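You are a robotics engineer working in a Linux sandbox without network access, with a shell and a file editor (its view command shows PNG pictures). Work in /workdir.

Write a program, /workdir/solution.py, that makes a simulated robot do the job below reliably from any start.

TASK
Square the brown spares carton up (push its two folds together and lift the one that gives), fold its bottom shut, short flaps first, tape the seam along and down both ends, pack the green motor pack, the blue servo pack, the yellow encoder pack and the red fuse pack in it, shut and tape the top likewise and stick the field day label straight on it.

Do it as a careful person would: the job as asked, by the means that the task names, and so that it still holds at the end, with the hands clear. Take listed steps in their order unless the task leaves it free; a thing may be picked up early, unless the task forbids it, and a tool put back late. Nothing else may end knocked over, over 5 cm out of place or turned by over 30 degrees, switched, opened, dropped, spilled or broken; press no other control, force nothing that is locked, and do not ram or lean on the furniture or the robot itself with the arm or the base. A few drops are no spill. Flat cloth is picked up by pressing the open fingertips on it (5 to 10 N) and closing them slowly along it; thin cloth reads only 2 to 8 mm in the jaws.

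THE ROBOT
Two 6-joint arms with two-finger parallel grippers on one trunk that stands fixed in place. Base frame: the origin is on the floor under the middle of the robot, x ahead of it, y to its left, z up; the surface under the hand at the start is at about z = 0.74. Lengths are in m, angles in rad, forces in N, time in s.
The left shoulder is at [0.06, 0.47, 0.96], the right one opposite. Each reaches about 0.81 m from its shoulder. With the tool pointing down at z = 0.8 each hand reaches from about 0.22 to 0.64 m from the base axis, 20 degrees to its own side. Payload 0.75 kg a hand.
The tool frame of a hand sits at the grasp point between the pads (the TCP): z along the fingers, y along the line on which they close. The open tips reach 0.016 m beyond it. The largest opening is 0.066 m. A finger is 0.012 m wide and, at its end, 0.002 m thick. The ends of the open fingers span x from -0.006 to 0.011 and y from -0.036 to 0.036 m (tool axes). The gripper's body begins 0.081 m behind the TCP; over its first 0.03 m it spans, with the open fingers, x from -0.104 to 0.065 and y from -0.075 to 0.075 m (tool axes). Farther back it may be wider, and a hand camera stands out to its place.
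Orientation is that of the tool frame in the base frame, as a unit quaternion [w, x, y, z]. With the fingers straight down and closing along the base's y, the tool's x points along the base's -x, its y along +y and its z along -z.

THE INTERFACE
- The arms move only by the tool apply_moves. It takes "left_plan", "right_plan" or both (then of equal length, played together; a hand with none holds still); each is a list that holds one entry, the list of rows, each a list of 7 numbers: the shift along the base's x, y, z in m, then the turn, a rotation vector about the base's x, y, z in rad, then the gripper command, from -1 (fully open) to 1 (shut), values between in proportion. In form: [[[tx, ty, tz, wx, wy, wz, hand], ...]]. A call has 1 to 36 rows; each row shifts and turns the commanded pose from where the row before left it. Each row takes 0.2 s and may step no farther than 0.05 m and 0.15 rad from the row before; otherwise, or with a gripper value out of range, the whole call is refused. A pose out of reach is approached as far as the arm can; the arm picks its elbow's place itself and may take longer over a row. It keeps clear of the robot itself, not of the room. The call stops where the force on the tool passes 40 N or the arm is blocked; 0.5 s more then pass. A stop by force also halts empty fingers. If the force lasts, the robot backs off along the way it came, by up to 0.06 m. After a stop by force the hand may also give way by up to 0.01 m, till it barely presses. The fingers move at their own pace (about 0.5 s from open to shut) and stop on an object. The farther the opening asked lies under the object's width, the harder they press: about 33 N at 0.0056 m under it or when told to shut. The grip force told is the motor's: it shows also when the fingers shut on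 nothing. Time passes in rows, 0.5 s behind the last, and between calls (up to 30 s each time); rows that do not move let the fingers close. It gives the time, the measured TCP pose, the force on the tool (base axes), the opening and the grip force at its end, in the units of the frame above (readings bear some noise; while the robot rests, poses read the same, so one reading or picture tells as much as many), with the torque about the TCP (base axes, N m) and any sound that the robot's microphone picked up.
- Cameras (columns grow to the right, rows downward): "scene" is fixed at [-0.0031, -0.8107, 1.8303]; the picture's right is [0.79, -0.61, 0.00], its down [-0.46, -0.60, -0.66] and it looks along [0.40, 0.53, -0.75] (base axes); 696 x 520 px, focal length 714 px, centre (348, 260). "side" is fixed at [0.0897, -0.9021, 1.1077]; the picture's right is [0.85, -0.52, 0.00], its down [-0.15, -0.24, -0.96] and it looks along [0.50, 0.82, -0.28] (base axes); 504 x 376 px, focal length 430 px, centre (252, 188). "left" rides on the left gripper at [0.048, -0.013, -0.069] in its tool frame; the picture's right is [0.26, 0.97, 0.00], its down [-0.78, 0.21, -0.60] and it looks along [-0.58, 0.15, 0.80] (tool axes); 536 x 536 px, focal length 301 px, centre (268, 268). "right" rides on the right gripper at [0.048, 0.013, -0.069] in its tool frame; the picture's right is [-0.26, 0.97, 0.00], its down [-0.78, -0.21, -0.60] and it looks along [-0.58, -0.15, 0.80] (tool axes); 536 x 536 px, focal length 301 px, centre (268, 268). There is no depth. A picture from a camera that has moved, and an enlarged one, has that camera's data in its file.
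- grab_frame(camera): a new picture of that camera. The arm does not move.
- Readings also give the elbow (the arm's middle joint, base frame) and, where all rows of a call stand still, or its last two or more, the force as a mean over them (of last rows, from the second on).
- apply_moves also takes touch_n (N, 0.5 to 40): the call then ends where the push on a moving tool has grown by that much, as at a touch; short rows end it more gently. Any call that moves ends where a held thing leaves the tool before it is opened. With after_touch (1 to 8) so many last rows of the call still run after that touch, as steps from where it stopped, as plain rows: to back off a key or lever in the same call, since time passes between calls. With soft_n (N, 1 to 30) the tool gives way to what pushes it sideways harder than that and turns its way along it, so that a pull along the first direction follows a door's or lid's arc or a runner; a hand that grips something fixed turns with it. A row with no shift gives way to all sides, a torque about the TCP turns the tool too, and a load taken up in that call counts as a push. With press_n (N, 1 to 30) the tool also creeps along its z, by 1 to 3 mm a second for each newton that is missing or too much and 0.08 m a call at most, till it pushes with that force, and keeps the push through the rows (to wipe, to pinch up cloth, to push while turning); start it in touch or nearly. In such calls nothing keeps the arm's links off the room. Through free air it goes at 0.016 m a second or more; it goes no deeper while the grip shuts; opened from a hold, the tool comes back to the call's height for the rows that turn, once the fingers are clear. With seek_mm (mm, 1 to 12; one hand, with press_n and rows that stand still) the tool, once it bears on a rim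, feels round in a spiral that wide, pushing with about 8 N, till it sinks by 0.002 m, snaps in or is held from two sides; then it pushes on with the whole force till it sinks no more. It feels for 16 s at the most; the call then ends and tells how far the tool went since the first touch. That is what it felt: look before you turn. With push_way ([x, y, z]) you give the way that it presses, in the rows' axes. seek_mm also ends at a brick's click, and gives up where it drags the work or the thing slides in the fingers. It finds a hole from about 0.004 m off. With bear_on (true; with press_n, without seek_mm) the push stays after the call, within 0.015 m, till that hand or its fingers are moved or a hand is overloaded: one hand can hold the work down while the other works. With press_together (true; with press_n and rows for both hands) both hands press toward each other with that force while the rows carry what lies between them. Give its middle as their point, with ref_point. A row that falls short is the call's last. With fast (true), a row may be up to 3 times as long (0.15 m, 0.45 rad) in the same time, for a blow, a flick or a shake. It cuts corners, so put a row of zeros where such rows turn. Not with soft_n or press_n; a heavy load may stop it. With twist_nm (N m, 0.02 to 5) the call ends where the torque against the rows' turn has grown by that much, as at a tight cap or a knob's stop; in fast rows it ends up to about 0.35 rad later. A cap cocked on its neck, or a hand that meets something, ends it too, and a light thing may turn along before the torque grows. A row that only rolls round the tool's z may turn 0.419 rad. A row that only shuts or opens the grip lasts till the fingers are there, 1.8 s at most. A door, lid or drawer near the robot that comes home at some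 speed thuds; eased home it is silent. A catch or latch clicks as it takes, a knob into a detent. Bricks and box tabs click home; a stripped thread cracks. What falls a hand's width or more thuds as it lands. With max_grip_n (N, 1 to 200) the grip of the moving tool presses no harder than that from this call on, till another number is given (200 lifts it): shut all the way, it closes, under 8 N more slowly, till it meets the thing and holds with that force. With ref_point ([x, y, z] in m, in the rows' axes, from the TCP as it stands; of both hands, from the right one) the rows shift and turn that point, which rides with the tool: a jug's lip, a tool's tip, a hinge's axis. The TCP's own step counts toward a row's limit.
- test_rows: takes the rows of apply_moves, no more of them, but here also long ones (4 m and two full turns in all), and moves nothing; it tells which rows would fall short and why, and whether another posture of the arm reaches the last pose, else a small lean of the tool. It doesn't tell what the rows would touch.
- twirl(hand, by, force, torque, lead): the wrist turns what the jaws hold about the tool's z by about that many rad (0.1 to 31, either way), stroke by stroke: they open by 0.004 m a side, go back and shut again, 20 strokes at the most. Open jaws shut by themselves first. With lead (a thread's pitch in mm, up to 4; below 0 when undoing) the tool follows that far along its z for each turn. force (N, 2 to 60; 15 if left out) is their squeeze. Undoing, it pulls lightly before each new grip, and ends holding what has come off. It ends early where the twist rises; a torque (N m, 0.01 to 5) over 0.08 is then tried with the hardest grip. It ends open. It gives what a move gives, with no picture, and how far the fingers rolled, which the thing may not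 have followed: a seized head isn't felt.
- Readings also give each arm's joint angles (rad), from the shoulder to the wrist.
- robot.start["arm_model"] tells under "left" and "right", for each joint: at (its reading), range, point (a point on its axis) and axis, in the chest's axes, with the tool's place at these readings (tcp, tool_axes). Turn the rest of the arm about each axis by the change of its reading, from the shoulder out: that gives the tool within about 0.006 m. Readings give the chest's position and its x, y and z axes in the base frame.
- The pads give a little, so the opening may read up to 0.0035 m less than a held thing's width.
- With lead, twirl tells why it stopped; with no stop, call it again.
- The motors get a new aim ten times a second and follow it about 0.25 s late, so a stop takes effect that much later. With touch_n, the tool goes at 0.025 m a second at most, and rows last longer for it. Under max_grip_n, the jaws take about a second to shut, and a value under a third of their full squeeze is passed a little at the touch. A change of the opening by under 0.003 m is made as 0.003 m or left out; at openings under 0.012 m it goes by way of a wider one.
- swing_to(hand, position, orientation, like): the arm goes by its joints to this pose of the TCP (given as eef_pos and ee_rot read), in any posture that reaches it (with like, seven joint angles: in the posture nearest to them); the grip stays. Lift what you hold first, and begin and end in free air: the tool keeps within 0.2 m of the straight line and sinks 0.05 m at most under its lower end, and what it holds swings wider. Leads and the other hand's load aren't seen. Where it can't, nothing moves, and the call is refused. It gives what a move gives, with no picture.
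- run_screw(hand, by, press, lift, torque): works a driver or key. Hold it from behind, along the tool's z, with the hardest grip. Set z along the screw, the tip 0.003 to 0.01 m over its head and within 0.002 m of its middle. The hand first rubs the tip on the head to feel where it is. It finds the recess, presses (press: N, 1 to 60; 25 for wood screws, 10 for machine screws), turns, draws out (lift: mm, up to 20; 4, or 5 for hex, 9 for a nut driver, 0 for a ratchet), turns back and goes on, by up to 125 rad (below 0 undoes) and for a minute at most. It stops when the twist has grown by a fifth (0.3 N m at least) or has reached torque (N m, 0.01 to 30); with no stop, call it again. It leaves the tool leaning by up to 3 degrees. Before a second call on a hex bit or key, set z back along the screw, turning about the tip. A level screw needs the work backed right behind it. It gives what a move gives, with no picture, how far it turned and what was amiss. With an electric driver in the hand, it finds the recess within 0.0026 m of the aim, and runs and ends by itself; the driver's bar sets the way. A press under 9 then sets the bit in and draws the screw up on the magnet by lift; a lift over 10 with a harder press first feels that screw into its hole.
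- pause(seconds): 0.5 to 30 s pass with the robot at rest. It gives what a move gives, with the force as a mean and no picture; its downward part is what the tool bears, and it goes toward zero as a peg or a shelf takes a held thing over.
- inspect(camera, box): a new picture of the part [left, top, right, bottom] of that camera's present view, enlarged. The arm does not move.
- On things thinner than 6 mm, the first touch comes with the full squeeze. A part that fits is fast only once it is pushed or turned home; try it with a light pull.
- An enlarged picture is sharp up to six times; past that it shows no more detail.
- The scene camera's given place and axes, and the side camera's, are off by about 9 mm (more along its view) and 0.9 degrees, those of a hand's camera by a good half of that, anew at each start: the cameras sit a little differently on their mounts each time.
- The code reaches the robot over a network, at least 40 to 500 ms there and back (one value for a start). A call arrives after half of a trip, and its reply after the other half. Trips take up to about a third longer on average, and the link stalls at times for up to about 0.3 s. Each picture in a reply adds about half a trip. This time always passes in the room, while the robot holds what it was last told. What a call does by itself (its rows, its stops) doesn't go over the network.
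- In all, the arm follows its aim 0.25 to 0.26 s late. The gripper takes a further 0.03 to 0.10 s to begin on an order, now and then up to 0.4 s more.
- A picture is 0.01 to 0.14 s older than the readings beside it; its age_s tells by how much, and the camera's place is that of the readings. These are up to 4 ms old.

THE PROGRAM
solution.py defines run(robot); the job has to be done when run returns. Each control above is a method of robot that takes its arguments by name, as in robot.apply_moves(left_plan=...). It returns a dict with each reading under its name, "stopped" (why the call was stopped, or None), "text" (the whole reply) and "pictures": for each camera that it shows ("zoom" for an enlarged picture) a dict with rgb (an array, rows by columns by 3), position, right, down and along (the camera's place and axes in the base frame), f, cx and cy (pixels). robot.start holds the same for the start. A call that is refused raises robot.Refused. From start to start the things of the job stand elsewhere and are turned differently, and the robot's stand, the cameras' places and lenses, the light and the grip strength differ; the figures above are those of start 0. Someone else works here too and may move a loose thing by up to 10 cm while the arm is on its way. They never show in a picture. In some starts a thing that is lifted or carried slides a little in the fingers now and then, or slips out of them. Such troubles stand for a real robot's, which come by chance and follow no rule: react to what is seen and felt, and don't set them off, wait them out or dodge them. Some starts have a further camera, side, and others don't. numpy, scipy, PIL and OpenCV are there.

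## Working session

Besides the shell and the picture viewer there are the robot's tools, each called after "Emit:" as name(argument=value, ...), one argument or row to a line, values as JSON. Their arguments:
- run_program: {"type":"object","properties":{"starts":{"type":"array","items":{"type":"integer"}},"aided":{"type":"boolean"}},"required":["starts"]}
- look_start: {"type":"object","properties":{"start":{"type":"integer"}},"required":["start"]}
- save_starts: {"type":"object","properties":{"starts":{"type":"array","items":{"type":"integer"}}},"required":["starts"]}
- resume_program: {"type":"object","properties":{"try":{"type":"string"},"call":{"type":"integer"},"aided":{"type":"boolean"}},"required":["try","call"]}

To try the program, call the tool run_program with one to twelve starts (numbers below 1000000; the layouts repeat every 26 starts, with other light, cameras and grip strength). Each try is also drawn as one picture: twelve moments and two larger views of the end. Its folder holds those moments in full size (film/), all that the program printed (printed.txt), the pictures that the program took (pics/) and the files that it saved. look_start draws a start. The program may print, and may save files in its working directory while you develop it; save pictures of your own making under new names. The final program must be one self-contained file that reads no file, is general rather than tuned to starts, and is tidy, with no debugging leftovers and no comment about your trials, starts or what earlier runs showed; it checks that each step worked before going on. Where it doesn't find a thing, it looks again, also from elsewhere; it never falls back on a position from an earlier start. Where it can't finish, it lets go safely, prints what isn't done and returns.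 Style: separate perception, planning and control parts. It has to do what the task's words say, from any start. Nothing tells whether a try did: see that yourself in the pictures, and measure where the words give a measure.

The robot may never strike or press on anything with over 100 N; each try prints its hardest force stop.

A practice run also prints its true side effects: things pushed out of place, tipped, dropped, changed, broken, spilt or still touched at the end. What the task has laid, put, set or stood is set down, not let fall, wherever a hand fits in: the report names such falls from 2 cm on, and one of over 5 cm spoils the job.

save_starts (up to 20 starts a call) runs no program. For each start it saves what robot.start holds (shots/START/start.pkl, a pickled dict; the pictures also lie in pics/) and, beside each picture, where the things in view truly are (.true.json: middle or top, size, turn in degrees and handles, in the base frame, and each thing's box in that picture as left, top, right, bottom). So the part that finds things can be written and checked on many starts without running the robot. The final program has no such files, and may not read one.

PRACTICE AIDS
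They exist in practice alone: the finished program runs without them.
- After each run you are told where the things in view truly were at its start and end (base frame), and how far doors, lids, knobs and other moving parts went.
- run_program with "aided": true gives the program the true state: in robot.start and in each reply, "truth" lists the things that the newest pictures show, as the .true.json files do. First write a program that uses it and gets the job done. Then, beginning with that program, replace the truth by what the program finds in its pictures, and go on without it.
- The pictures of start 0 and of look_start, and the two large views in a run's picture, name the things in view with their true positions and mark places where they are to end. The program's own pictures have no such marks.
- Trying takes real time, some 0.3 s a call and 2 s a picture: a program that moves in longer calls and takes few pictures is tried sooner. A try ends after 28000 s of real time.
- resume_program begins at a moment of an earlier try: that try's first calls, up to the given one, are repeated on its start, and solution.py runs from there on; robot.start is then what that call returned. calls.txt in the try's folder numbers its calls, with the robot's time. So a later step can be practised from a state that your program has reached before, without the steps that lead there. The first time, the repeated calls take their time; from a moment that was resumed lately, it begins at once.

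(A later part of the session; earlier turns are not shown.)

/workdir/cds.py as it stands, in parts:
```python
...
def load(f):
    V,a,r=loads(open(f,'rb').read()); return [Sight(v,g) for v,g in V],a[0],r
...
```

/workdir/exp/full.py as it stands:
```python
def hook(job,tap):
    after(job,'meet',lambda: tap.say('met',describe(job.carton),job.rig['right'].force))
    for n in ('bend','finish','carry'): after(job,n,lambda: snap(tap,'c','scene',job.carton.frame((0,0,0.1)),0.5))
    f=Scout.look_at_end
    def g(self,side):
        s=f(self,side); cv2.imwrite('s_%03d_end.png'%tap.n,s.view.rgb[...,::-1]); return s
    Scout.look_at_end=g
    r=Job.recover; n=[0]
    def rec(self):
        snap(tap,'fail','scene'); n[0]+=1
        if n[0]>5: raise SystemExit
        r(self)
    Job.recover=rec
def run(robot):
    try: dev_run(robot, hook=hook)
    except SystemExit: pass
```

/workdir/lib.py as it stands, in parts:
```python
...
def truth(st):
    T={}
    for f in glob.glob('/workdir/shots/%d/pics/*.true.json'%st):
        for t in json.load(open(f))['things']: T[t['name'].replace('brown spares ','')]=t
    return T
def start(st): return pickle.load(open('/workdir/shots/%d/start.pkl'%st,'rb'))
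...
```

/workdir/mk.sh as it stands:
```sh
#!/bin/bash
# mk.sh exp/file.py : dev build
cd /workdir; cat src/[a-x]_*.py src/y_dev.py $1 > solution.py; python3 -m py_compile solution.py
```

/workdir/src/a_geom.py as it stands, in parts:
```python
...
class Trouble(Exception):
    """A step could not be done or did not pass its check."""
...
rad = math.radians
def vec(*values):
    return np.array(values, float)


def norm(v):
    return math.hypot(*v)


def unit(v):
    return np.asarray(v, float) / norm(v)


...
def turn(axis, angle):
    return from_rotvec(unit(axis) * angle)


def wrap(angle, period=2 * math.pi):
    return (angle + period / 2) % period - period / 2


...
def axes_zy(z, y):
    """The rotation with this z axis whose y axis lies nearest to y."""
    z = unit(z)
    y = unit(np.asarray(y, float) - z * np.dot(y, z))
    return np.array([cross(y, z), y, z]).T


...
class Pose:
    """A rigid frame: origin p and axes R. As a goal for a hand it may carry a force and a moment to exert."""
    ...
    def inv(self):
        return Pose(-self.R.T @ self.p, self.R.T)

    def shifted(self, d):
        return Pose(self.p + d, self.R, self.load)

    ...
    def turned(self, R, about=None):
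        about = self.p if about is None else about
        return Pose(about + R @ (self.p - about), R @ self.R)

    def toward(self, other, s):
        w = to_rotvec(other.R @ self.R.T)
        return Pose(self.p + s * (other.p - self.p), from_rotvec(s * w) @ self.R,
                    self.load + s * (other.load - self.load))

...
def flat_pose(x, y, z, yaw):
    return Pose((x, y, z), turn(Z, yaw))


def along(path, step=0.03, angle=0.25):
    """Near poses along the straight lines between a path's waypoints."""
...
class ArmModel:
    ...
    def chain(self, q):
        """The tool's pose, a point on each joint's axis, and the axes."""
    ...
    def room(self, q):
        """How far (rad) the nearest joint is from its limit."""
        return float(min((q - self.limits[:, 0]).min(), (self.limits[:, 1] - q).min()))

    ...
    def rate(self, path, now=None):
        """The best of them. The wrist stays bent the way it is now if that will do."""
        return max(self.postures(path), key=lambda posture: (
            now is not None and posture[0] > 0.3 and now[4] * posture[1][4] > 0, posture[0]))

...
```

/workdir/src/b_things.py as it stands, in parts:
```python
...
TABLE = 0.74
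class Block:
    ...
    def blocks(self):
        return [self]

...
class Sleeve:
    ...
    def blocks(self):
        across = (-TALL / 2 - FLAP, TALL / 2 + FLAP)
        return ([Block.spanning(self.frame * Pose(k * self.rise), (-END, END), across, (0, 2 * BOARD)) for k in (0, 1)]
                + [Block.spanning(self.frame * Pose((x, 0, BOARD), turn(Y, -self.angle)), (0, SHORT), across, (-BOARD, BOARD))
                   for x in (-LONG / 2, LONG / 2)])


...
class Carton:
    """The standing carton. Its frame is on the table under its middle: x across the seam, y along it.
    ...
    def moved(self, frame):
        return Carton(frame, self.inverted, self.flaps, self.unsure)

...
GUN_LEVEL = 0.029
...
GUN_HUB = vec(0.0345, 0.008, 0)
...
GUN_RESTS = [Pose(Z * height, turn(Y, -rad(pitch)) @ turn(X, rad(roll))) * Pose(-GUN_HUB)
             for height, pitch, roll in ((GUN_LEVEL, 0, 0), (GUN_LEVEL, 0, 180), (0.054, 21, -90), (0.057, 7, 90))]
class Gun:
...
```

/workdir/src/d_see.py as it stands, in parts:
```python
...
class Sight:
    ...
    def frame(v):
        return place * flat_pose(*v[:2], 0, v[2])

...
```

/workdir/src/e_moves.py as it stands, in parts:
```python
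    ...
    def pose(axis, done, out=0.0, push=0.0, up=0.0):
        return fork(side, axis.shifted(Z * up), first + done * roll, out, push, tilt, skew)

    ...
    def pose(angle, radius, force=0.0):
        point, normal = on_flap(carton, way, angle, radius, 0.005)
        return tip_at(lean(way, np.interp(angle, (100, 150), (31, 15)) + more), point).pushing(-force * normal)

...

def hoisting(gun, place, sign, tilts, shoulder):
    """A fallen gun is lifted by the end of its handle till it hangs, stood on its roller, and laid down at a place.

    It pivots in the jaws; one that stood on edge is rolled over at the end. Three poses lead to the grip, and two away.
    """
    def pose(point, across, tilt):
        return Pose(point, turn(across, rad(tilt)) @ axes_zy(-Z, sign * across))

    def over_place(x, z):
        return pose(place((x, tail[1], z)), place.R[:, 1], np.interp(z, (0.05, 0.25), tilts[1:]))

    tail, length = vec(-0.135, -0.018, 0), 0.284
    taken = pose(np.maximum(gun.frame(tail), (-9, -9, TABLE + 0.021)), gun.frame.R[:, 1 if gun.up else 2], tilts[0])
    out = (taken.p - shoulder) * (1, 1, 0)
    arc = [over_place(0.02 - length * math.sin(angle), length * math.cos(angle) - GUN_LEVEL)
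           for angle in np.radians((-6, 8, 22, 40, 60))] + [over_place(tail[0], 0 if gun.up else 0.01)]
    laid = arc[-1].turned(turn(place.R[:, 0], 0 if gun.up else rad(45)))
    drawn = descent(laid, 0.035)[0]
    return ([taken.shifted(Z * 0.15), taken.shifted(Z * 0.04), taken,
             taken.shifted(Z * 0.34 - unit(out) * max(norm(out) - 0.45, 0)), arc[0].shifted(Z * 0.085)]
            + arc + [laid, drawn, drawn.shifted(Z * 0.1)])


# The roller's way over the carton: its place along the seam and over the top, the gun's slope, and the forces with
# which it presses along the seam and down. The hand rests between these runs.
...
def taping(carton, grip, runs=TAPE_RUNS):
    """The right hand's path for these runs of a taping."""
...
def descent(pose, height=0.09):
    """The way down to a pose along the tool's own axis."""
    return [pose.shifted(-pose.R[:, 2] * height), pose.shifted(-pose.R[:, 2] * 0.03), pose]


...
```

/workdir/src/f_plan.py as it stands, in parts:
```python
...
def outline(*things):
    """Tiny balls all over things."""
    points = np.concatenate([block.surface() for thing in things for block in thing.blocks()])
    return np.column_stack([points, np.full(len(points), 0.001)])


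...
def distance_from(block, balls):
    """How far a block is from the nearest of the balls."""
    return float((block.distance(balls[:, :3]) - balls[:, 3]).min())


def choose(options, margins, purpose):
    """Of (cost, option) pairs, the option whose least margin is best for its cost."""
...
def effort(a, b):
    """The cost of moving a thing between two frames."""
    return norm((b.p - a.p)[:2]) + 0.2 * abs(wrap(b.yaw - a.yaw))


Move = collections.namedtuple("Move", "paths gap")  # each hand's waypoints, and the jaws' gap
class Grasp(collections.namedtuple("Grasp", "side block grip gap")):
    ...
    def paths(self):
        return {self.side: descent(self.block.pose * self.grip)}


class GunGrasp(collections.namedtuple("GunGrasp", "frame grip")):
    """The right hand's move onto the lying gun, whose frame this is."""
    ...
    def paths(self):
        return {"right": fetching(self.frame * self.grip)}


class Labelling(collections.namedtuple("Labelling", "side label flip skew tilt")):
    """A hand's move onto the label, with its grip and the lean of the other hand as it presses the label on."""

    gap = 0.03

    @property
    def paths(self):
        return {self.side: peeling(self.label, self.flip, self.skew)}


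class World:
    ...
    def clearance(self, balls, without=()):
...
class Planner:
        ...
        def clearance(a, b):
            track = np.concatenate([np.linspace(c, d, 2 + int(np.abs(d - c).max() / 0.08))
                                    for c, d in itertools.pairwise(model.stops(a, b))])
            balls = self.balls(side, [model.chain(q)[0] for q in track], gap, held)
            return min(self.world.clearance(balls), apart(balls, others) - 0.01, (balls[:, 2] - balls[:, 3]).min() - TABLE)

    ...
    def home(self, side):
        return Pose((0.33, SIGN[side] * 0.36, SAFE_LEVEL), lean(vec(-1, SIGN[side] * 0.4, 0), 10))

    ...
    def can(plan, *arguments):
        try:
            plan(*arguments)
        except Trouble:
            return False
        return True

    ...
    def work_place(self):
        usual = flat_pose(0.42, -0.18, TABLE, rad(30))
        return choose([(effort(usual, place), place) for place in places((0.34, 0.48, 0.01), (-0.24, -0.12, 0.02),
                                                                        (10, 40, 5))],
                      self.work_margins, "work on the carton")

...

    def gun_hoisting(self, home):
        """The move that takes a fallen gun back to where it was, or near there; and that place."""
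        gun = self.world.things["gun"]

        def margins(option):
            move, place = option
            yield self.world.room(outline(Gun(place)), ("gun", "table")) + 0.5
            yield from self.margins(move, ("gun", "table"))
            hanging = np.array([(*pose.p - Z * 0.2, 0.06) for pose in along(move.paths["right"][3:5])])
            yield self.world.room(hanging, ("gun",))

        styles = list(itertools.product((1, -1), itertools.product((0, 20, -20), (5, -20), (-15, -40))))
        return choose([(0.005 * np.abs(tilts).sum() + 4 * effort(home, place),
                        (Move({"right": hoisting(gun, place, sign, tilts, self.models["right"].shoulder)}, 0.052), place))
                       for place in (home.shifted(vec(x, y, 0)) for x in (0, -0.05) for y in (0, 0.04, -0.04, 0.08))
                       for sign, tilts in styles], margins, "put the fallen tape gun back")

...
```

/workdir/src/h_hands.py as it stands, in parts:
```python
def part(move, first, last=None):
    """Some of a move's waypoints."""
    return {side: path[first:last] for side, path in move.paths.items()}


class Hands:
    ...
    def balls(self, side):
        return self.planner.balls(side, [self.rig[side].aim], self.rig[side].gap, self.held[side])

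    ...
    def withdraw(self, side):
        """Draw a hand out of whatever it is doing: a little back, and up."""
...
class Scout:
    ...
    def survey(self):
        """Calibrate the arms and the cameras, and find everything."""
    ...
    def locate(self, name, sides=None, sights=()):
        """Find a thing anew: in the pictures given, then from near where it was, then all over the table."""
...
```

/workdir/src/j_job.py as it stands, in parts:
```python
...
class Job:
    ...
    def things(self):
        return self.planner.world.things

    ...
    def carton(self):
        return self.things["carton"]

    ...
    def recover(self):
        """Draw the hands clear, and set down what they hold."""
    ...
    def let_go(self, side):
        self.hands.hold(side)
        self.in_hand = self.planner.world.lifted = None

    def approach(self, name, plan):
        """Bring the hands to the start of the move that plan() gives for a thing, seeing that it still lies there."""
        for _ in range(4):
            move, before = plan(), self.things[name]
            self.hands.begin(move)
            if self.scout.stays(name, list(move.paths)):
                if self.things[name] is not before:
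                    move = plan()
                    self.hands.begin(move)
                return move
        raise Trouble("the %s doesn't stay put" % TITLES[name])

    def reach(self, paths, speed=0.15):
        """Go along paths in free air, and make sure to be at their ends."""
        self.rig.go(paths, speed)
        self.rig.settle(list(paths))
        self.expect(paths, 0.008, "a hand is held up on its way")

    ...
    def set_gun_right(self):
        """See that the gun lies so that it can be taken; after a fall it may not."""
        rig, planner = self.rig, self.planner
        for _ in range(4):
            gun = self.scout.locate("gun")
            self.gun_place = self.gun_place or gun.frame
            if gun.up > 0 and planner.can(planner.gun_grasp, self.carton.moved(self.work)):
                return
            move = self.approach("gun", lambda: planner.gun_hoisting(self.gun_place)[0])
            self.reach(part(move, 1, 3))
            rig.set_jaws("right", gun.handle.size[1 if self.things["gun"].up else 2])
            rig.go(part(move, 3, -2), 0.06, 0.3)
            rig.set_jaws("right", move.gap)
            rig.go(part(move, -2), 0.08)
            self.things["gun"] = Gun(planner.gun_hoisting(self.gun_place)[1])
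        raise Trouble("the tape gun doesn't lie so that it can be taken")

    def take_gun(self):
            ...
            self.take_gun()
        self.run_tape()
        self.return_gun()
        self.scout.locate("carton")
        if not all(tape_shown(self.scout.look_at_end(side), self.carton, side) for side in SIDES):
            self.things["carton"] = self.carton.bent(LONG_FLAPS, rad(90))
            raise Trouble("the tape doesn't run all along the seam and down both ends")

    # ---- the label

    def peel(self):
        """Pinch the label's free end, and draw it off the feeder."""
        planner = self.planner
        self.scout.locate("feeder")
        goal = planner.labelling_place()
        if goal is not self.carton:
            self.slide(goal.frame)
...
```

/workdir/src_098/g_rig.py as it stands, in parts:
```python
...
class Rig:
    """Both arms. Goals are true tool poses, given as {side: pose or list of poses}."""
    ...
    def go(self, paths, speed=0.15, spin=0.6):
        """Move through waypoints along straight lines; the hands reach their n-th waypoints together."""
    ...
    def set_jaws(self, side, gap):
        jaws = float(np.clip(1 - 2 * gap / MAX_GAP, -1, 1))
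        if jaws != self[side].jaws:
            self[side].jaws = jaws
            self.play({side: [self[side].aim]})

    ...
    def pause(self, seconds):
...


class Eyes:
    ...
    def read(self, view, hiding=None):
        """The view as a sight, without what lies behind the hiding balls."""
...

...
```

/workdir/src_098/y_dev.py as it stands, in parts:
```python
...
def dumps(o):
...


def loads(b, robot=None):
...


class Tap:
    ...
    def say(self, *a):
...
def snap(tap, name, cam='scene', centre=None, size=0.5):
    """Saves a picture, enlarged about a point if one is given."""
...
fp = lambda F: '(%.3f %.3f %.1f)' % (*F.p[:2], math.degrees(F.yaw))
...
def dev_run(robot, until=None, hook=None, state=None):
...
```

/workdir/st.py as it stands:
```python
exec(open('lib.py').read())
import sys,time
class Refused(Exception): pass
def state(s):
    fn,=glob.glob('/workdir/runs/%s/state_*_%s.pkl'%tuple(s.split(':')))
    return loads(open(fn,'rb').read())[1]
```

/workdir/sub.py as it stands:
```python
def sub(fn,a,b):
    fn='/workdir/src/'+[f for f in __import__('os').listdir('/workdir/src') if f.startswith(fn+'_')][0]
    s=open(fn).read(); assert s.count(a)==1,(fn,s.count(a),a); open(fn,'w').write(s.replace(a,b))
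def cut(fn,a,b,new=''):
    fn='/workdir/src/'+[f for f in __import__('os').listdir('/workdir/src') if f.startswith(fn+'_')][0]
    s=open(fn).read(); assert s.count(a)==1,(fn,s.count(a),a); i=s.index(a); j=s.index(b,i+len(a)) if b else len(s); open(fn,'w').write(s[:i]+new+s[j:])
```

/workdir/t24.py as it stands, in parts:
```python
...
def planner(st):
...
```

```bash
cd /workdir; cat t46.py; cat t48.py; cat exp/q5.py; grep -h "find_gun" runs/085_start9/log.txt runs/086_start9/log.txt runs/09[0-4]*/log.txt | cut -c1-100; ls runs | tail -42 | tr '\n' ' '
```

```text
exec(open('st.py').read())
J=loads(open(sorted(glob.glob('runs/093_start2/state_*'))[-1],'rb').read())[1]; pl=J.planner; gun=J.things['gun']; M=pl.models['right']
t=time.time(); m,P=pl.gun_hoisting(J.gun_place); print(time.time()-t,list(pl.margins(m,('gun','table'))),fp(P))
# feasibility over layouts and random falls
rng=np.random.default_rng(0)
for run in sorted(glob.glob('runs/085_start*')):
    fs=sorted(glob.glob(run+'/state_05_*'))
    if not fs: continue
    J=loads(open(fs[0],'rb').read())[1]; pl=J.planner; home=J.things['gun'].frame; res=[]
    for k in range(8):
        for _ in range(100):
            g=Gun(flat_pose(*(home.p[:2]+rng.uniform((-0.15,-0.05),(0.05,0.2))),TABLE,rng.uniform(-3.14,3.14))*GUN_RESTS[k%4])
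            if pl.world.clearance(outline(g),('gun',))>0.0: break
        J.things['gun']=g; t=time.time()
        res.append('%d:%s%.0f'%(k%4,'ok' if pl.can(pl.gun_hoisting,home) else 'NO',time.time()-t))
    print(run,fp(home),res)
exec(open('st.py').read())
rng=np.random.default_rng(0)
for run in sorted(glob.glob('runs/085_start*')):
    fs=sorted(glob.glob(run+'/state_05_*'))
    if not fs: continue
    J=loads(open(fs[0],'rb').read())[1]; pl=J.planner; home=J.things['gun'].frame; res=[]; M=pl.models['right']
    for k in range(8):
        for _ in range(100):
            g=Gun(flat_pose(*(home.p[:2]+rng.uniform((-0.15,-0.05),(0.05,0.2))),TABLE,rng.uniform(-3.14,3.14))*GUN_RESTS[k%4])
            if pl.world.clearance(outline(g),('gun',))>0.0: break
        J.things['gun']=g
        if not pl.can(pl.gun_hoisting,home):
            best=[]
            for sign in (1,-1):
                for t0 in (0,20,-20):
                    p=hoisting(g,home,sign,(t0,5,-40),M.shoulder)
                    best.append((round(M.rate(p[:3])[0],1),round(M.rate(p[:4])[0],1),round(M.rate(p[3:])[0],1),round(M.rate(p)[0],1),round(pl.world.room(pl.balls('right',along(p[:4]),0.052),('gun','table')),1)))
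            print(run[5:],k%4,fp(g.frame),'tail',g.frame((-0.135,-0.018,0)).round(2),[tuple(map(float,b)) for b in best])
def hook(job,tap):
    rig=job.rig; st=int(os.getcwd().split('start')[-1])
    job.scout.survey(); job.work=job.planner.work_place(); job.things['flat']=job.things['carton']; job.things['carton']=Carton(job.work,True,np.radians((90,90,50,50)))
    def tell(tag):
        snap(tap,tag,'right' if tag[0] in 'rt' else 'scene',None if tag[0] in 'rt' else vec(0.47,-0.6,0.9),0.75); t=tap.truth['red tape gun']; tap.say(tag,'TRUE',t['centre'],t['handles'],t.get('yaw'),t.get('tilt'))
    go=Rig.go
    def mygo(self,paths,speed=0.15,spin=0.6):
        if spin==0.3:
            for a,b in ((0,1),(1,2),(2,4),(4,6),(6,8),(8,9)): go(self,{'right':paths['right'][a:b]},speed,spin); tell('h%d'%b)
        else: go(self,paths,speed,spin)
    Rig.go=mygo
    for k,t in enumerate((0.5,0.45,-1)):
        try:
            if t<0:
                job.set_gun_right(); P=job.gun_place*Pose(vec(0,-0.036,0),turn(X,math.pi)); 
                job.things['gun']=Gun(job.things['gun'].frame*Pose(vec(0,-0.036,0),turn(X,math.pi)))
                move=job.planner.gun_hoisting(job.gun_place)[0]
                job.hands.begin(move); job.reach(part(move,1,3)); rig.set_jaws('right',0.0185); rig.go(part(move,3,-2),0.06,0.3); rig.set_jaws('right',0.052); rig.go(part(move,-2)); tell('flipped')
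                job.set_gun_right(); tell('right%d'%k); continue
            job.take_gun()
            arm=rig['right']; path=taping(job.carton,job.in_hand[1].grip); goal=arm.model.rate(path,arm.aimed)[1]
            rig.go({'right':arm.aim.shifted(Z*0.08)})
            q0=arm.aimed; P=arm.model.chain(q0+t*(goal-q0))[0]
            rig.go({'right':Pose(arm.aim.p+vec(0,0.05,0),P.R)},0.1,0.4)
            job.scout.fallen['gun']=vec(*arm.pose.p[:2],TABLE); job.let_go('right'); rig.set_jaws('right',0.06); rig.pause(1); job.hands.withdraw('right'); tell('fell%d'%k)
            job.set_gun_right(); tell('right%d'%k)
        except job.troubles as e:
            print(k,e); tell('trouble'); job.recover()
    return True
def run(robot):
    dev_run(robot, hook=hook)
# find_gun  (0.503 -0.659 11.6) 1.2s 
# find_gun  (0.502 -0.658 12.0) 0.2s 
# find_gun  (0.506 -0.676 2.6) 0.2s 
# find_gun  (0.575 -0.551 -6.1) up1 z[0.1 1.  0. ] 2.0s 
# find_gun  (0.574 -0.552 -6.8) up1 z[0.1 1.  0. ] 0.3s 
# find_gun  (0.582 -0.494 55.9) up0 z[ 0.2  0.3 -0.9] 0.3s 
# find_gun  (0.782 -0.477 11.6) up0 z[-0.1 -0.   1. ] 0.4s 
# find_gun  (0.687 -0.498 19.1) up-1 z[ 0.3 -0.9  0. ] 0.5s 
# find_gun  (0.631 -0.532 40.3) up0 z[ 0.3  0.2 -0.9] 0.4s 
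# find_gun  None 0.2s 
# find_gun  (0.678 -0.600 29.9) up0 z[ 0.3  0.2 -0.9] 0.4s 
# find_gun  (0.432 -0.631 15.0) up1 z[-0.3  1.   0. ] 2.0s 
# find_gun  (0.430 -0.631 15.0) up1 z[-0.3  1.   0. ] 0.3s 
# find_gun  (0.381 -0.608 -27.4) up1 z[0.5 0.9 0. ] 0.4s 
# find_gun  (0.380 -0.608 -28.2) up1 z[0.5 0.9 0. ] 0.4s 
# find_gun  None 0.2s 
# find_gun  None 0.2s 
# find_gun  None 0.1s 
# find_gun  (0.334 -0.417 -53.0) up0 z[ 0.2 -0.3 -0.9] 1.0s 
# find_gun  None 0.3s 
# find_gun  None 0.3s 
# find_gun  None 0.3s 
# find_gun  None 1.1s 
# find_gun  None 0.3s 
# find_gun  None 0.3s 
# find_gun  None 0.3s 
# find_gun  None 1.2s 
# find_gun  (0.573 -0.550 -6.1) up1 z[0.1 1.  0. ] 2.1s 
# find_gun  (0.572 -0.551 -7.0) up1 z[0.1 1.  0. ] 0.3s 
# find_gun  (0.596 -0.477 39.7) up0 z[ 0.3  0.2 -0.9] 0.5s 
# find_gun  (0.596 -0.474 40.9) up0 z[ 0.3  0.2 -0.9] 0.5s 
# find_gun  (0.600 -0.474 39.2) up0 z[ 0.3  0.2 -0.9] 0.5s 
# find_gun  (0.432 -0.632 15.4) up1 z[-0.3  1.   0. ] 1.8s 
# find_gun  (0.431 -0.632 15.0) up1 z[-0.3  1.   0. ] 0.4s 
# find_gun  None 0.2s 
# find_gun  None 0.2s 
# find_gun  None 0.2s 
# find_gun  None 0.9s 
# find_gun  None 0.3s 
# find_gun  None 0.3s 
# find_gun  None 0.2s 
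# find_gun  None 0.8s 
# find_gun  None 0.3s 
# find_gun  None 0.3s 
# find_gun  None 0.2s 
# find_gun  None 0.8s 
# find_gun  (0.577 -0.552 -6.1) up1 z[0.1 1.  0. ] 2.1s 
# find_gun  (0.575 -0.552 -6.8) up1 z[0.1 1.  0. ] 0.3s 
# find_gun  None 0.4s 
# find_gun  None 0.2s 
# find_gun  None 0.2s 
# find_gun  None 0.6s 
# find_gun  None 0.2s 
# find_gun  None 0.2s 
# find_gun  None 0.3s 
# find_gun  None 0.6s 
# find_gun  None 0.3s 
# find_gun  None 0.2s 
# find_gun  None 0.3s 
# find_gun  None 0.6s 
# find_gun  (0.431 -0.632 15.5) up1 z[-0.3  1.   0. ] 1.7s 
# find_gun  (0.432 -0.632 15.0) up1 z[-0.3  1.   0. ] 0.4s 
# find_gun  None 0.2s 
# find_gun  None 0.2s 
# find_gun  None 0.2s 
# find_gun  (0.292 -0.443 -80.6) up1 z[1.  0.2 0. ] 1.0s 
# find_gun  (0.292 -0.442 -81.2) up1 z[1.  0.2 0. ] 0.4s 
# find_gun  (0.253 -0.559 57.7) up1 z[-0.8  0.5  0. ] 0.4s 
080_start19 080_start21 080_start4 080_start6 080_start7 081_start4 082_start15 083_start15 084_start15 085_start0 085_start1 085_start2 085_start3 085_start4 085_start5 085_start6 085_start7 085_start9 086_start9 087_start0 088_start0 089_start0 090_start0 091_start0 092_start2 092_start8 093_start2 093_start8 094_start2 094_start8 095_start10 095_start11 095_start12 095_start13 095_start14 095_start15 095_start16 095_start17 095_start8 096_start13 097_start13 098_start8 
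```

```bash
cd /workdir; sleep 75; cat /tmp/a.txt; ./mk.sh exp/full.py
```

```text
0 ok 981 116 (-0.006, ['fold', 'bend']) (np.float64(0.33), ['tape', 'run_tape']) lrllr!r!llr!r!l!l cpu20
3 ok 1058 132 (-0.006, ['fold', 'bend']) (np.float64(0.28), ['tape', 'run_tape']) lrllr!r!llr!r! cpu46
```

```bash
cd /workdir; cat > t54.py <<'EOF'
exec(open('st.py').read())
rng=np.random.default_rng(int(sys.argv[1])); N=int(sys.argv[2]); ok=tot=0; T=[]
for run in sorted(glob.glob('runs/085_start*')+glob.glob('runs/095_start*')):
    fs=sorted(glob.glob(run+'/state_05_*'))
    if not fs: continue
    J=loads(open(fs[0],'rb').read())[1]; pl=J.planner; home=J.things['gun'].frame; res=[]; M=pl.models['right']
    J.things['carton']=J.carton.moved(J.work); end=J.work((0,-0.24,0))
    for k in range(N):
        for _ in range(100):
            c=home.p[:2]+rng.uniform()*(end-home.p)[:2]+rng.normal(0,0.06,2)
            g=Gun(flat_pose(*c,TABLE,rng.normal(0,1.3))*GUN_RESTS[rng.choice([0,0,1,2,3])])
            if pl.world.clearance(outline(g),('gun',))>0.0 and g.frame(GUN_HUB)[0]>pl.world.edge+0.04: break
        J.things['gun']=g; t=time.time()
        r=(g.up>0 and pl.can(pl.gun_grasp,J.carton)) or pl.can(pl.gun_hoisting,home); tot+=1; ok+=r; T.append(time.time()-t)
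        if not r:
            tail=g.frame((-0.135,-0.018,0))
            print(run[5:],g.up,fp(g.frame),'tail',tail.round(2),'reach %.2f'%norm((tail-M.shoulder)[:2]),'room %.3f'%pl.world.clearance(np.array([[*tail,0],[*(tail+Z*0.1),0]]),('gun',)),flush=True)
print(ok,tot,np.mean(T),np.max(T))
EOF
OMP_NUM_THREADS=1 python3 t54.py 0 4; cat /tmp/a.txt; python3 - <<'EOF'
import pickle,numpy as np
s=pickle.load(open('/workdir/shots/0/start.pkl','rb')); print(np.array(s['arm_model']['right']['range']))
EOF
```

```text
085_start0 1 (0.619 -0.566 101.8) tail [ 0.66 -0.69  0.77] reach 0.64 room 0.025
085_start1 0 (0.615 -0.391 -55.4) tail [ 0.54 -0.28  0.76] reach 0.51 room 0.049
085_start2 1 (0.643 -0.307 134.2) tail [ 0.75 -0.39  0.77] reach 0.69 room 0.272
085_start3 0 (0.469 -0.425 -98.4) tail [ 0.49 -0.29  0.76] reach 0.46 room 0.029
085_start4 0 (0.678 -0.730 125.8) tail [ 0.76 -0.84  0.75] reach 0.79 room 0.050
085_start5 0 (0.585 -0.587 105.8) tail [ 0.62 -0.71  0.76] reach 0.61 room 0.014
085_start7 1 (0.652 -0.539 -141.6) tail [ 0.75 -0.44  0.77] reach 0.69 room 0.300
085_start7 -1 (0.537 -0.408 -110.6) tail [ 0.6  -0.29  0.77] reach 0.57 room 0.091
085_start9 0 (0.448 -0.327 -144.1) tail [ 0.55 -0.25  0.75] reach 0.54 room 0.041
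085_start9 0 (0.467 -0.709 45.7) tail [ 0.37 -0.8   0.76] reach 0.46 room 0.040
095_start11 0 (0.467 -0.374 -49.4) tail [ 0.38 -0.27  0.76] reach 0.38 room 0.022
095_start15 0 (0.592 -0.519 174.7) tail [ 0.72 -0.53  0.76] reach 0.67 room 0.387
095_start17 1 (0.673 -0.304 -58.2) tail [ 0.59 -0.2   0.77] reach 0.59 room 0.049
39 52 0.44363434039629424 1.8328468799591064
0 ok 981 116 (-0.006, ['fold', 'bend']) (np.float64(0.33), ['tape', 'run_tape']) lrllr!r!llr!r!l!l cpu20
3 ok 1058 132 (-0.006, ['fold', 'bend']) (np.float64(0.28), ['tape', 'run_tape']) lrllr!r!llr!r! cpu46
8 ok 1049 132 (-0.006, ['fold', 'bend']) (np.float64(0.28), ['tape', 'run_tape']) lrllr!r!llr!r!l!l cpu79
12 ok 1006 112 (-0.006, ['fold', 'bend']) (np.float64(0.33), ['tape', 'run_tape']) lrllr!r!llr!r!l!l cpu26
[[-3.05433  3.05433]
 [-1.81514  1.22173]
 [ 0.       0.     ]
 [ 0.03491  3.10669]
 [-3.05433  3.05433]
 [-1.8326   2.19911]
 [-3.05433  3.05433]]
```

```bash
cd /workdir; cat > /tmp/ed.py <<'EOF'
from sub import *
cut('e','def hoisting(gun','# The roller\'s way over','''GUN_TAIL = vec(-0.135, -0.018, 0)


def upright_across(point, across, sign, tilt):
    """A hand whose jaws close along a level line, one way round or the other, tilted about that line."""
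    return Pose(point, turn(across, rad(tilt)) @ axes_zy(-Z, sign * across))


def on_handle(gun, ahead, sign, tilt, sideways):
    """A hand on the handle of the gun, whichever way up that lies; so far ahead of its tail."""
    point = np.maximum(gun.frame(GUN_TAIL + X * ahead), (-9, -9, TABLE + 0.021 + 0.0004 * abs(sideways)))
    return upright_across(point, gun.frame.R[:, 1 if gun.up else 2], sign, tilt).turned(turn(gun.frame.R[:, 0], rad(sideways)))


# The paths that set a fallen gun right have three poses to the grip, and two away from it.


def towing(gun, taken, place):
    """The gun is dragged to a place."""
    poses = [gun.frame.toward(place, k) * gun.frame.inv() * taken for k in np.linspace(0, 1, 6)]
    return descent(taken, 0.13) + [pose.shifted(Z * 0.004) for pose in poses] + descent(poses[-1], 0.13)[::-1]


def hoisting(gun, taken, place, sign, tilts, shoulder):
    """The gun is lifted by its tail till it hangs, stood on its roller, and laid down at a place.

    It pivots in the jaws; one that stood on edge is rolled over at the end.
    """
    def over_place(x, z):
        return upright_across(place((x, GUN_TAIL[1], z)), place.R[:, 1], sign, np.interp(z, (0.05, 0.25), tilts))

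    length, out = 0.284, (taken.p - shoulder) * (1, 1, 0)
    arc = [over_place(0.02 - length * math.sin(angle), length * math.cos(angle) - GUN_LEVEL)
           for angle in np.radians((-6, 8, 22, 40, 60))] + [over_place(GUN_TAIL[0], 0 if gun.up else 0.01)]
    laid = arc[-1].turned(turn(place.R[:, 0], 0 if gun.up else rad(45)))
    drawn = descent(laid, 0.035)[0]
    return (descent(taken, 0.13) + [taken.shifted(Z * 0.34 - unit(out) * max(norm(out) - 0.45, 0)), arc[0].shifted(Z * 0.085)]
            + arc + [laid, drawn, drawn.shifted(Z * 0.1)])


''')
cut('f','    def gun_hoisting(self, home):','    # ---- the label','''    def handle_grips(self):
        """The right hand's poses on the handle of the fallen gun that it has room for, with their costs and styles."""
        gun = self.world.things["gun"]
        for style in itertools.product((0, 0.04, 0.075), (1, -1), (0, 20, -20, 40, -40, 55, -55), (0, 22, -22)):
            taken = on_handle(gun, *style)
            if (min(self.margins(Move({"right": descent(taken, 0.13)}, GunGrasp.gap), ("gun", "table"))) > 0
                    and distance_from(gun.blocks()[1], self.balls("right", descent(taken), GunGrasp.gap)) > 0):
                yield 0.005 * abs(style[2]) + 0.015 * abs(style[3]), taken, style

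    def gun_righting(self, home):
        """The move that takes a fallen gun back to where it was, or at least toward there; and the gun as it then lies."""
        def hoists(taken, sign):
            for tilts in itertools.product((5, -20), (-15, -40)):
                for place in (home.shifted(vec(x, y, 0)) for x in (0, -0.05) for y in (0, 0.04, -0.04, 0.08)):
                    path = hoisting(gun, taken, place, sign, tilts, self.models["right"].shoulder)
                    hanging = np.array([(*pose.p - Z * 0.2, 0.06) for pose in along(path[3:5])])
                    yield 0.3 + 0.005 * np.abs(tilts).sum() + 4 * effort(home, place), (path, place, hanging)

        def tows(taken):
            for k, turning in itertools.product((1, 0.6, 0.3), (1, 0.5, 0)):
                place = Pose(gun.frame.p + k * (home.p - gun.frame.p) * (1, 1, 0),
                             turn(Z, turning * wrap(home.yaw - gun.frame.yaw)) @ gun.frame.R)
                if effort(gun.frame, place) > 0.03:
                    yield 0.8 * (gun.up < 1) + 2 * effort(home, place), (towing(gun, taken, place), place, None)

        def margins(option):
            path, place, hanging = option
            yield self.world.room(outline(Gun(place)), ("gun", "table")) + 0.5
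            yield from self.margins(Move({"right": path}, GunGrasp.gap), ("gun", "table"))
            if hanging is None:
                yield self.world.room(outline(*map(Gun, along([gun.frame, place])[1:])), ("gun", "table")) + 0.8
            else:
                yield self.world.room(hanging, ("gun",))

        gun, options = self.world.things["gun"], []
        for cost, taken, (ahead, sign, _, sideways) in self.handle_grips():
            ways = itertools.chain(tows(taken), () if ahead or sideways else hoists(taken, sign))
            options += [(cost + more, option) for more, option in ways]
        path, place, _ = choose(options, margins, "put the fallen tape gun back")
        return Move({"right": path}, GunGrasp.gap), Gun(place)

''')
cut('j','''        for _ in range(4):
            gun = self.scout.locate("gun")''','''        raise Trouble("the tape gun doesn't lie so''','''        for _ in range(6):
            gun = self.scout.locate("gun")
            self.gun_place = self.gun_place or gun.frame
            if gun.up > 0 and planner.can(planner.gun_grasp, self.carton.moved(self.work)):
                return
            move = self.approach("gun", lambda: planner.gun_righting(self.gun_place)[0])
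            gun, righted = self.things["gun"], planner.gun_righting(self.gun_place)[1]
            self.reach(part(move, 1, 3))
            rig.set_jaws("right", gun.handle.size[1 if gun.up else 2] - (0.006 if righted.up == gun.up else 0))
            rig.go(part(move, 3, -2), 0.06, 0.3)
            rig.set_jaws("right", move.gap)
            rig.go(part(move, -2), 0.08)
            self.things["gun"] = righted
''')
EOF
PYTHONPATH=. python3 /tmp/ed.py; sed -i 's/gun_hoisting/gun_righting/' t54.py; OMP_NUM_THREADS=1 python3 t54.py 0 4; cat /tmp/a.txt
```

```text
085_start4 0 (0.678 -0.730 125.8) tail [ 0.76 -0.84  0.75] reach 0.79 room 0.050
095_start15 0 (0.592 -0.519 174.7) tail [ 0.72 -0.53  0.76] reach 0.67 room 0.387
50 52 0.4026414889555711 1.1467061042785645
0 ok 981 116 (-0.006, ['fold', 'bend']) (np.float64(0.33), ['tape', 'run_tape']) lrllr!r!llr!r!l!l cpu20
3 ok 1058 132 (-0.006, ['fold', 'bend']) (np.float64(0.28), ['tape', 'run_tape']) lrllr!r!llr!r! cpu46
8 ok 1049 132 (-0.006, ['fold', 'bend']) (np.float64(0.28), ['tape', 'run_tape']) lrllr!r!llr!r!l!l cpu79
12 ok 1006 112 (-0.006, ['fold', 'bend']) (np.float64(0.33), ['tape', 'run_tape']) lrllr!r!llr!r!l!l cpu26
17 ok 1040 129 (-0.006, ['fold', 'bend']) (np.float64(0.28), ['tape', 'run_tape']) lrllr!r!llr!r! cpu51
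24 ok 1057 130 (-0.006, ['fold', 'bend']) (np.float64(0.27), ['tape', 'run_tape']) lrllr!r!llr!r! cpu64
```

```bash
cd /workdir; cat > /tmp/ed.py <<'EOF'
from sub import *
sub('f','''class Labelling(''','''# A move that sets the fallen gun right, with the jaws' gap on its handle and the gun as it then lies.
Righting = collections.namedtuple("Righting", "paths gap pinch gun")


class Labelling(''')
sub('f','''or at least toward there; and the gun as it then lies."""''','''or at least toward there."""''')
sub('f','''        path, place, _ = choose(options, margins, "put the fallen tape gun back")
        return Move({"right": path}, GunGrasp.gap), Gun(place)
''','''        path, place, hanging = choose(options, margins, "put the fallen tape gun back")
        return Righting({"right": path}, GunGrasp.gap, gun.handle.size[1 if gun.up else 2] - 0.006 * (hanging is None), Gun(place))
''')
sub('j','''planner.gun_righting(self.gun_place)[0])
            gun, righted = self.things["gun"], planner.gun_righting(self.gun_place)[1]
''','''planner.gun_righting(self.gun_place))
''')
sub('j','''gun.handle.size[1 if gun.up else 2] - (0.006 if righted.up == gun.up else 0))''','''move.pinch)''')
sub('j','''= righted''','''= move.gun''')
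EOF
PYTHONPATH=. python3 /tmp/ed.py; cat > exp/q5.py <<'EOF'
def hook(job,tap):
    rig=job.rig; st=int(os.getcwd().split('start')[-1])
    job.scout.survey(); job.work=job.planner.work_place(); job.things['flat']=job.things['carton']; job.things['carton']=Carton(job.work,True,np.radians((90,90,50,50)))
    def tell(tag):
        snap(tap,tag,'scene',vec(0.47,-0.55,0.85),0.75); t=tap.truth['red tape gun']; tap.say(tag,'TRUE',t['centre'],t['handles'],t.get('yaw'),t.get('tilt'))
    go=Rig.go
    def mygo(self,paths,speed=0.15,spin=0.6):
        if spin==0.3:
            n=len(paths['right']); tap.say('righting',n)
            for a,b in ((0,1),(1,2),(2,4),(4,6),(6,8),(8,9)) if n==9 else ((0,4),(4,7)): go(self,{'right':paths['right'][a:b]},speed,spin); tell('h%d'%b)
        else: go(self,paths,speed,spin)
    Rig.go=mygo
    for k,t in enumerate((0.5,0.7,0.3)):
        try:
            job.set_gun_right(); tell('right%d'%k)
            job.take_gun()
            arm=rig['right']; path=taping(job.carton,job.in_hand[1].grip); goal=arm.model.rate(path,arm.aimed)[1]
            rig.go({'right':arm.aim.shifted(Z*0.08)})
            q0=arm.aimed; P=arm.model.chain(q0+t*(goal-q0))[0]
            rig.go({'right':Pose(arm.aim.p+vec(0,0.08,0),P.R)},0.1,0.4)
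            job.scout.fallen['gun']=vec(*arm.pose.p[:2],TABLE); job.let_go('right'); rig.set_jaws('right',0.06); rig.pause(1); job.hands.withdraw('right'); tell('fell%d'%k)
            tap.say('state',tap.n); open('state_05_%d.pkl'%tap.n,'wb').write(dumps((5,job,tap.cams,tap.n,tap.truth,{'time_s':0})))
            job.set_gun_right(); tell('right%d'%k)
        except job.troubles as e:
            print(k,e); tell('trouble'); job.recover()
    return True
def run(robot):
    dev_run(robot, hook=hook)
EOF
./mk.sh exp/q5.py
```

```text
(no output)
```

Emit:
run_program(
  starts=[2,8],
  aided=true,
)

```text
start 2: the program ran to its end; ended at 350 s after 231 calls; force stops 3, the hardest at 58 N; side effects: none; picture: runs/099_start2/film.png
truly, at the start (base frame, m): brown spares carton middle [0.419, -0.161, 0.742], turned -74.0 degrees; green motor pack middle [0.448, 0.062, 0.76], turned -99.0 degrees; brown spares carton inside top [0.376, -0.173, 0.818], turned -74.0 degrees; blue servo pack middle [0.48, 0.187, 0.757], turned -167.0 degrees; yellow encoder pack middle [0.461, 0.271, 0.759], turned 45.0 degrees; red fuse pack middle [0.365, 0.214, 0.752], turned -3.0 degrees; field day label middle [0.604, 0.054, 0.815], turned -55.0 degrees; brown spares carton left wall middle [0.409, -0.128, 0.748], turned to 2.0 degrees (shut 90.0, open 0.0); brown spares carton left bottom flap middle [0.327, -0.15, 0.748], turned to 0.0 degrees (shut 90.0, open 0.0); brown spares carton front bottom flap middle [0.333, -0.185, 0.742], turned to 0.0 degrees (shut 90.0, open 0.0); brown spares carton left top flap middle [0.491, -0.105, 0.748], turned to 0.0 degrees (shut 90.0, open 0.0); brown spares carton front top flap middle [0.504, -0.137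, 0.742], turned to 0.0 degrees (shut 90.0, open 0.0); brown spares carton back wall middle [0.459, -0.306, 0.751], turned to 178.0 degrees (shut 90.0, open 0.0); brown spares carton back bottom flap middle [0.374, -0.33, 0.751], turned to 0.0 degrees (shut 90.0, open 0.0); brown spares carton back top flap middle [0.545, -0.282, 0.751], turned to 0.0 degrees (shut 90.0, open 0.0); brown spares carton right wall middle [0.469, -0.34, 0.744], turned to 2.0 degrees (shut 90.0, open 0.0)
truly, at the end (base frame, m): brown spares carton middle [0.418, -0.161, 0.742], turned -74.0 degrees; green motor pack middle [0.448, 0.062, 0.76], turned -99.0 degrees; brown spares carton inside top [0.375, -0.174, 0.819], turned -74.0 degrees; blue servo pack middle [0.48, 0.187, 0.757], turned -167.0 degrees; yellow encoder pack middle [0.461, 0.271, 0.759], turned 45.0 degrees; red fuse pack middle [0.365, 0.214, 0.752], turned -3.0 degrees; field day label middle [0.604, 0.054, 0.815], turned -55.0 degrees; red tape gun middle [0.397, -0.535, 0.787], turned -3.0 degrees; brown spares carton right bottom flap middle [0.387, -0.363, 0.745], turned to 0.4 degrees (shut 90.0, open 0.0); brown spares carton back bottom flap middle [0.373, -0.33, 0.751], turned to -0.0 degrees (shut 90.0, open 0.0); parcel tape roll middle [0.42, -0.72, 0.764], turned 90.0 degrees; brown spares carton right wall middle [0.468, -0.34, 0.744], turned to 2.0 degrees (shut 90.0, open 0.0); brown spares carton back wall middle [0.459, -0.306, 0.751], turned to 178.0 degrees (shut 90.0, open 0.0); brown spares carton right top flap middle [0.55, -0.316, 0.744], turned to 0.1 degrees (shut 90.0, open 0.0); brown spares carton back top flap middle [0.544, -0.281, 0.751], turned to 0.3 degrees (shut 90.0, open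 0.0); parcel tape roll middle [0.58, 0.33, 0.764], turned 90.0 degrees
truly, parts that move: brown spares carton left wall turns from 90 (shut) to 0 (open) degrees: 2 at the start, 2 to 2 on the way, 2 at the end; brown spares carton left bottom flap turns from 90 (shut) to 0 (open) degrees: 0 at the start, 0 to 0 on the way, 0 at the end; brown spares carton front bottom flap turns from 90 (shut) to 0 (open) degrees: 0 at the start, 0 to 0 on the way, -0 at the end; brown spares carton left top flap turns from 90 (shut) to 0 (open) degrees: 0 at the start, 0 to 0 on the way, 0 at the end; brown spares carton front top flap turns from 90 (shut) to 0 (open) degrees: 0 at the start, 0 to 0 on the way, 0 at the end; brown spares carton back wall turns from 90 (shut) to 0 (open) degrees: 178 at the start, 178 to 178 on the way, 178 at the end; brown spares carton back bottom flap turns from 90 (shut) to 0 (open) degrees: 0 at the start, 0 to 0 on the way, -0 at the end; brown spares carton back top flap turns from 90 (shut) to 0 (open) degrees: 0 at the start, 0 to 0.3 on the way, 0.3 at the end
0 stopped in row 20 (right hand): the force on the tool passed its limit at 56 N (the readings are from after the stop); the commanded pose is now the measured one
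1 stopped in row 20 (right hand): the force on the tool passed its limit at 53 N (the readings are from after the stop); the commanded pose is now the measured one
2 stopped in row 20 (right hand): the force on the tool passed its limit at 58 N (the readings are from after the stop); the commanded pose is now the measured one

start 8: the program ran to its end; ended at 332 s after 183 calls; force stops 0; side effects: none; picture: runs/099_start8/film.png
truly, at the start (base frame, m): brown spares carton middle [0.383, -0.287, 0.742], turned -7.0 degrees; green motor pack middle [0.329, 0.038, 0.76], turned -167.0 degrees; brown spares carton inside top [0.377, -0.331, 0.818], turned -7.0 degrees; blue servo pack middle [0.58, -0.101, 0.757], turned 53.0 degrees; yellow encoder pack middle [0.421, -0.121, 0.759], turned 109.0 degrees; red fuse pack middle [0.402, 0.117, 0.752], turned 161.0 degrees; field day label middle [0.501, 0.013, 0.815], turned -90.0 degrees; brown spares carton left bottom flap middle [0.337, -0.367, 0.748], turned to 0.0 degrees (shut 90.0, open 0.0); brown spares carton front bottom flap middle [0.371, -0.375, 0.742], turned to 0.0 degrees (shut 90.0, open 0.0); brown spares carton left wall middle [0.348, -0.282, 0.748], turned to 2.0 degrees (shut 90.0, open 0.0); brown spares carton back bottom flap middle [0.52, -0.394, 0.751], turned to 0.0 degrees (shut 90.0, open 0.0); brown spares carton back wall middle [0.532, -0.306, 0.751], turned to 178.0 degrees (shut 90.0, open 0.0); brown spares carton left top flap middle [0.359, -0.198, 0.748], turned to 0.0 degrees (shut 90.0, open 0.0); brown spares carton right bottom flap middle [0.555, -0.395, 0.744], turned to -0.0 degrees (shut 90.0, open 0.0); brown spares carton front top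 flap middle [0.394, -0.199, 0.742], turned to 0.0 degrees (shut 90.0, open 0.0); red tape gun middle [0.433, -0.629, 0.769], turned 15.0 degrees
truly, at the end (base frame, m): brown spares carton middle [0.383, -0.281, 0.742], turned -8.0 degrees; green motor pack middle [0.329, 0.038, 0.76], turned -167.0 degrees; brown spares carton inside top [0.377, -0.325, 0.819], turned -8.0 degrees; blue servo pack middle [0.58, -0.101, 0.757], turned 53.0 degrees; yellow encoder pack middle [0.421, -0.121, 0.759], turned 109.0 degrees; red fuse pack middle [0.402, 0.117, 0.752], turned 161.0 degrees; field day label middle [0.501, 0.013, 0.815], turned -90.0 degrees; red tape gun middle [0.436, -0.59, 0.769], turned 75.0 degrees; brown spares carton left bottom flap middle [0.337, -0.36, 0.749], turned to 0.1 degrees (shut 90.0, open 0.0); brown spares carton front bottom flap middle [0.371, -0.369, 0.742], turned to -0.0 degrees (shut 90.0, open 0.0); brown spares carton left wall middle [0.349, -0.276, 0.748], turned to 2.0 degrees (shut 90.0, open 0.0); brown spares carton back bottom flap middle [0.519, -0.39, 0.751], turned to 0.8 degrees (shut 90.0, open 0.0); brown spares carton right bottom flap middle [0.555, -0.391, 0.744], turned to -0.4 degrees (shut 90.0, open 0.0); parcel tape roll middle [0.345, -0.842, 0.764], turned 101.0 degrees; brown spares carton back wall middle [0.532, -0.302, 0.751], turned to 178.0 degrees (shut 90.0, open 0.0); brown spares carton left top flap middle [0.361, -0.192, 0.748], turned to 0.0 degrees (shut 90.0, open 0.0)
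truly, parts that move: brown spares carton left bottom flap turns from 90 (shut) to 0 (open) degrees: 0 at the start, 0 to 0.1 on the way, 0.1 at the end; brown spares carton front bottom flap turns from 90 (shut) to 0 (open) degrees: 0 at the start, 0 to 0 on the way, -0 at the end; brown spares carton left wall turns from 90 (shut) to 0 (open) degrees: 2 at the start, 2 to 2 on the way, 2 at the end; brown spares carton back bottom flap turns from 90 (shut) to 0 (open) degrees: 0 at the start, 0 to 0.8 on the way, 0.8 at the end; brown spares carton back wall turns from 90 (shut) to 0 (open) degrees: 178 at the start, 178 to 178 on the way, 178 at the end; brown spares carton left top flap turns from 90 (shut) to 0 (open) degrees: 0 at the start, 0 to 0 on the way, 0 at the end; brown spares carton right bottom flap turns from 90 (shut) to 0 (open) degrees: -0 at the start, -0.4 to -0 on the way, -0.4 at the end; brown spares carton front top flap turns from 90 (shut) to 0 (open) degrees: 0 at the start, 0 to 0.2 on the way, 0.2 at the end
0 stopped in row 1 (right hand): the held thing left the tool; the commanded pose is now the measured one
1 a move of the right arm is out of reach
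```

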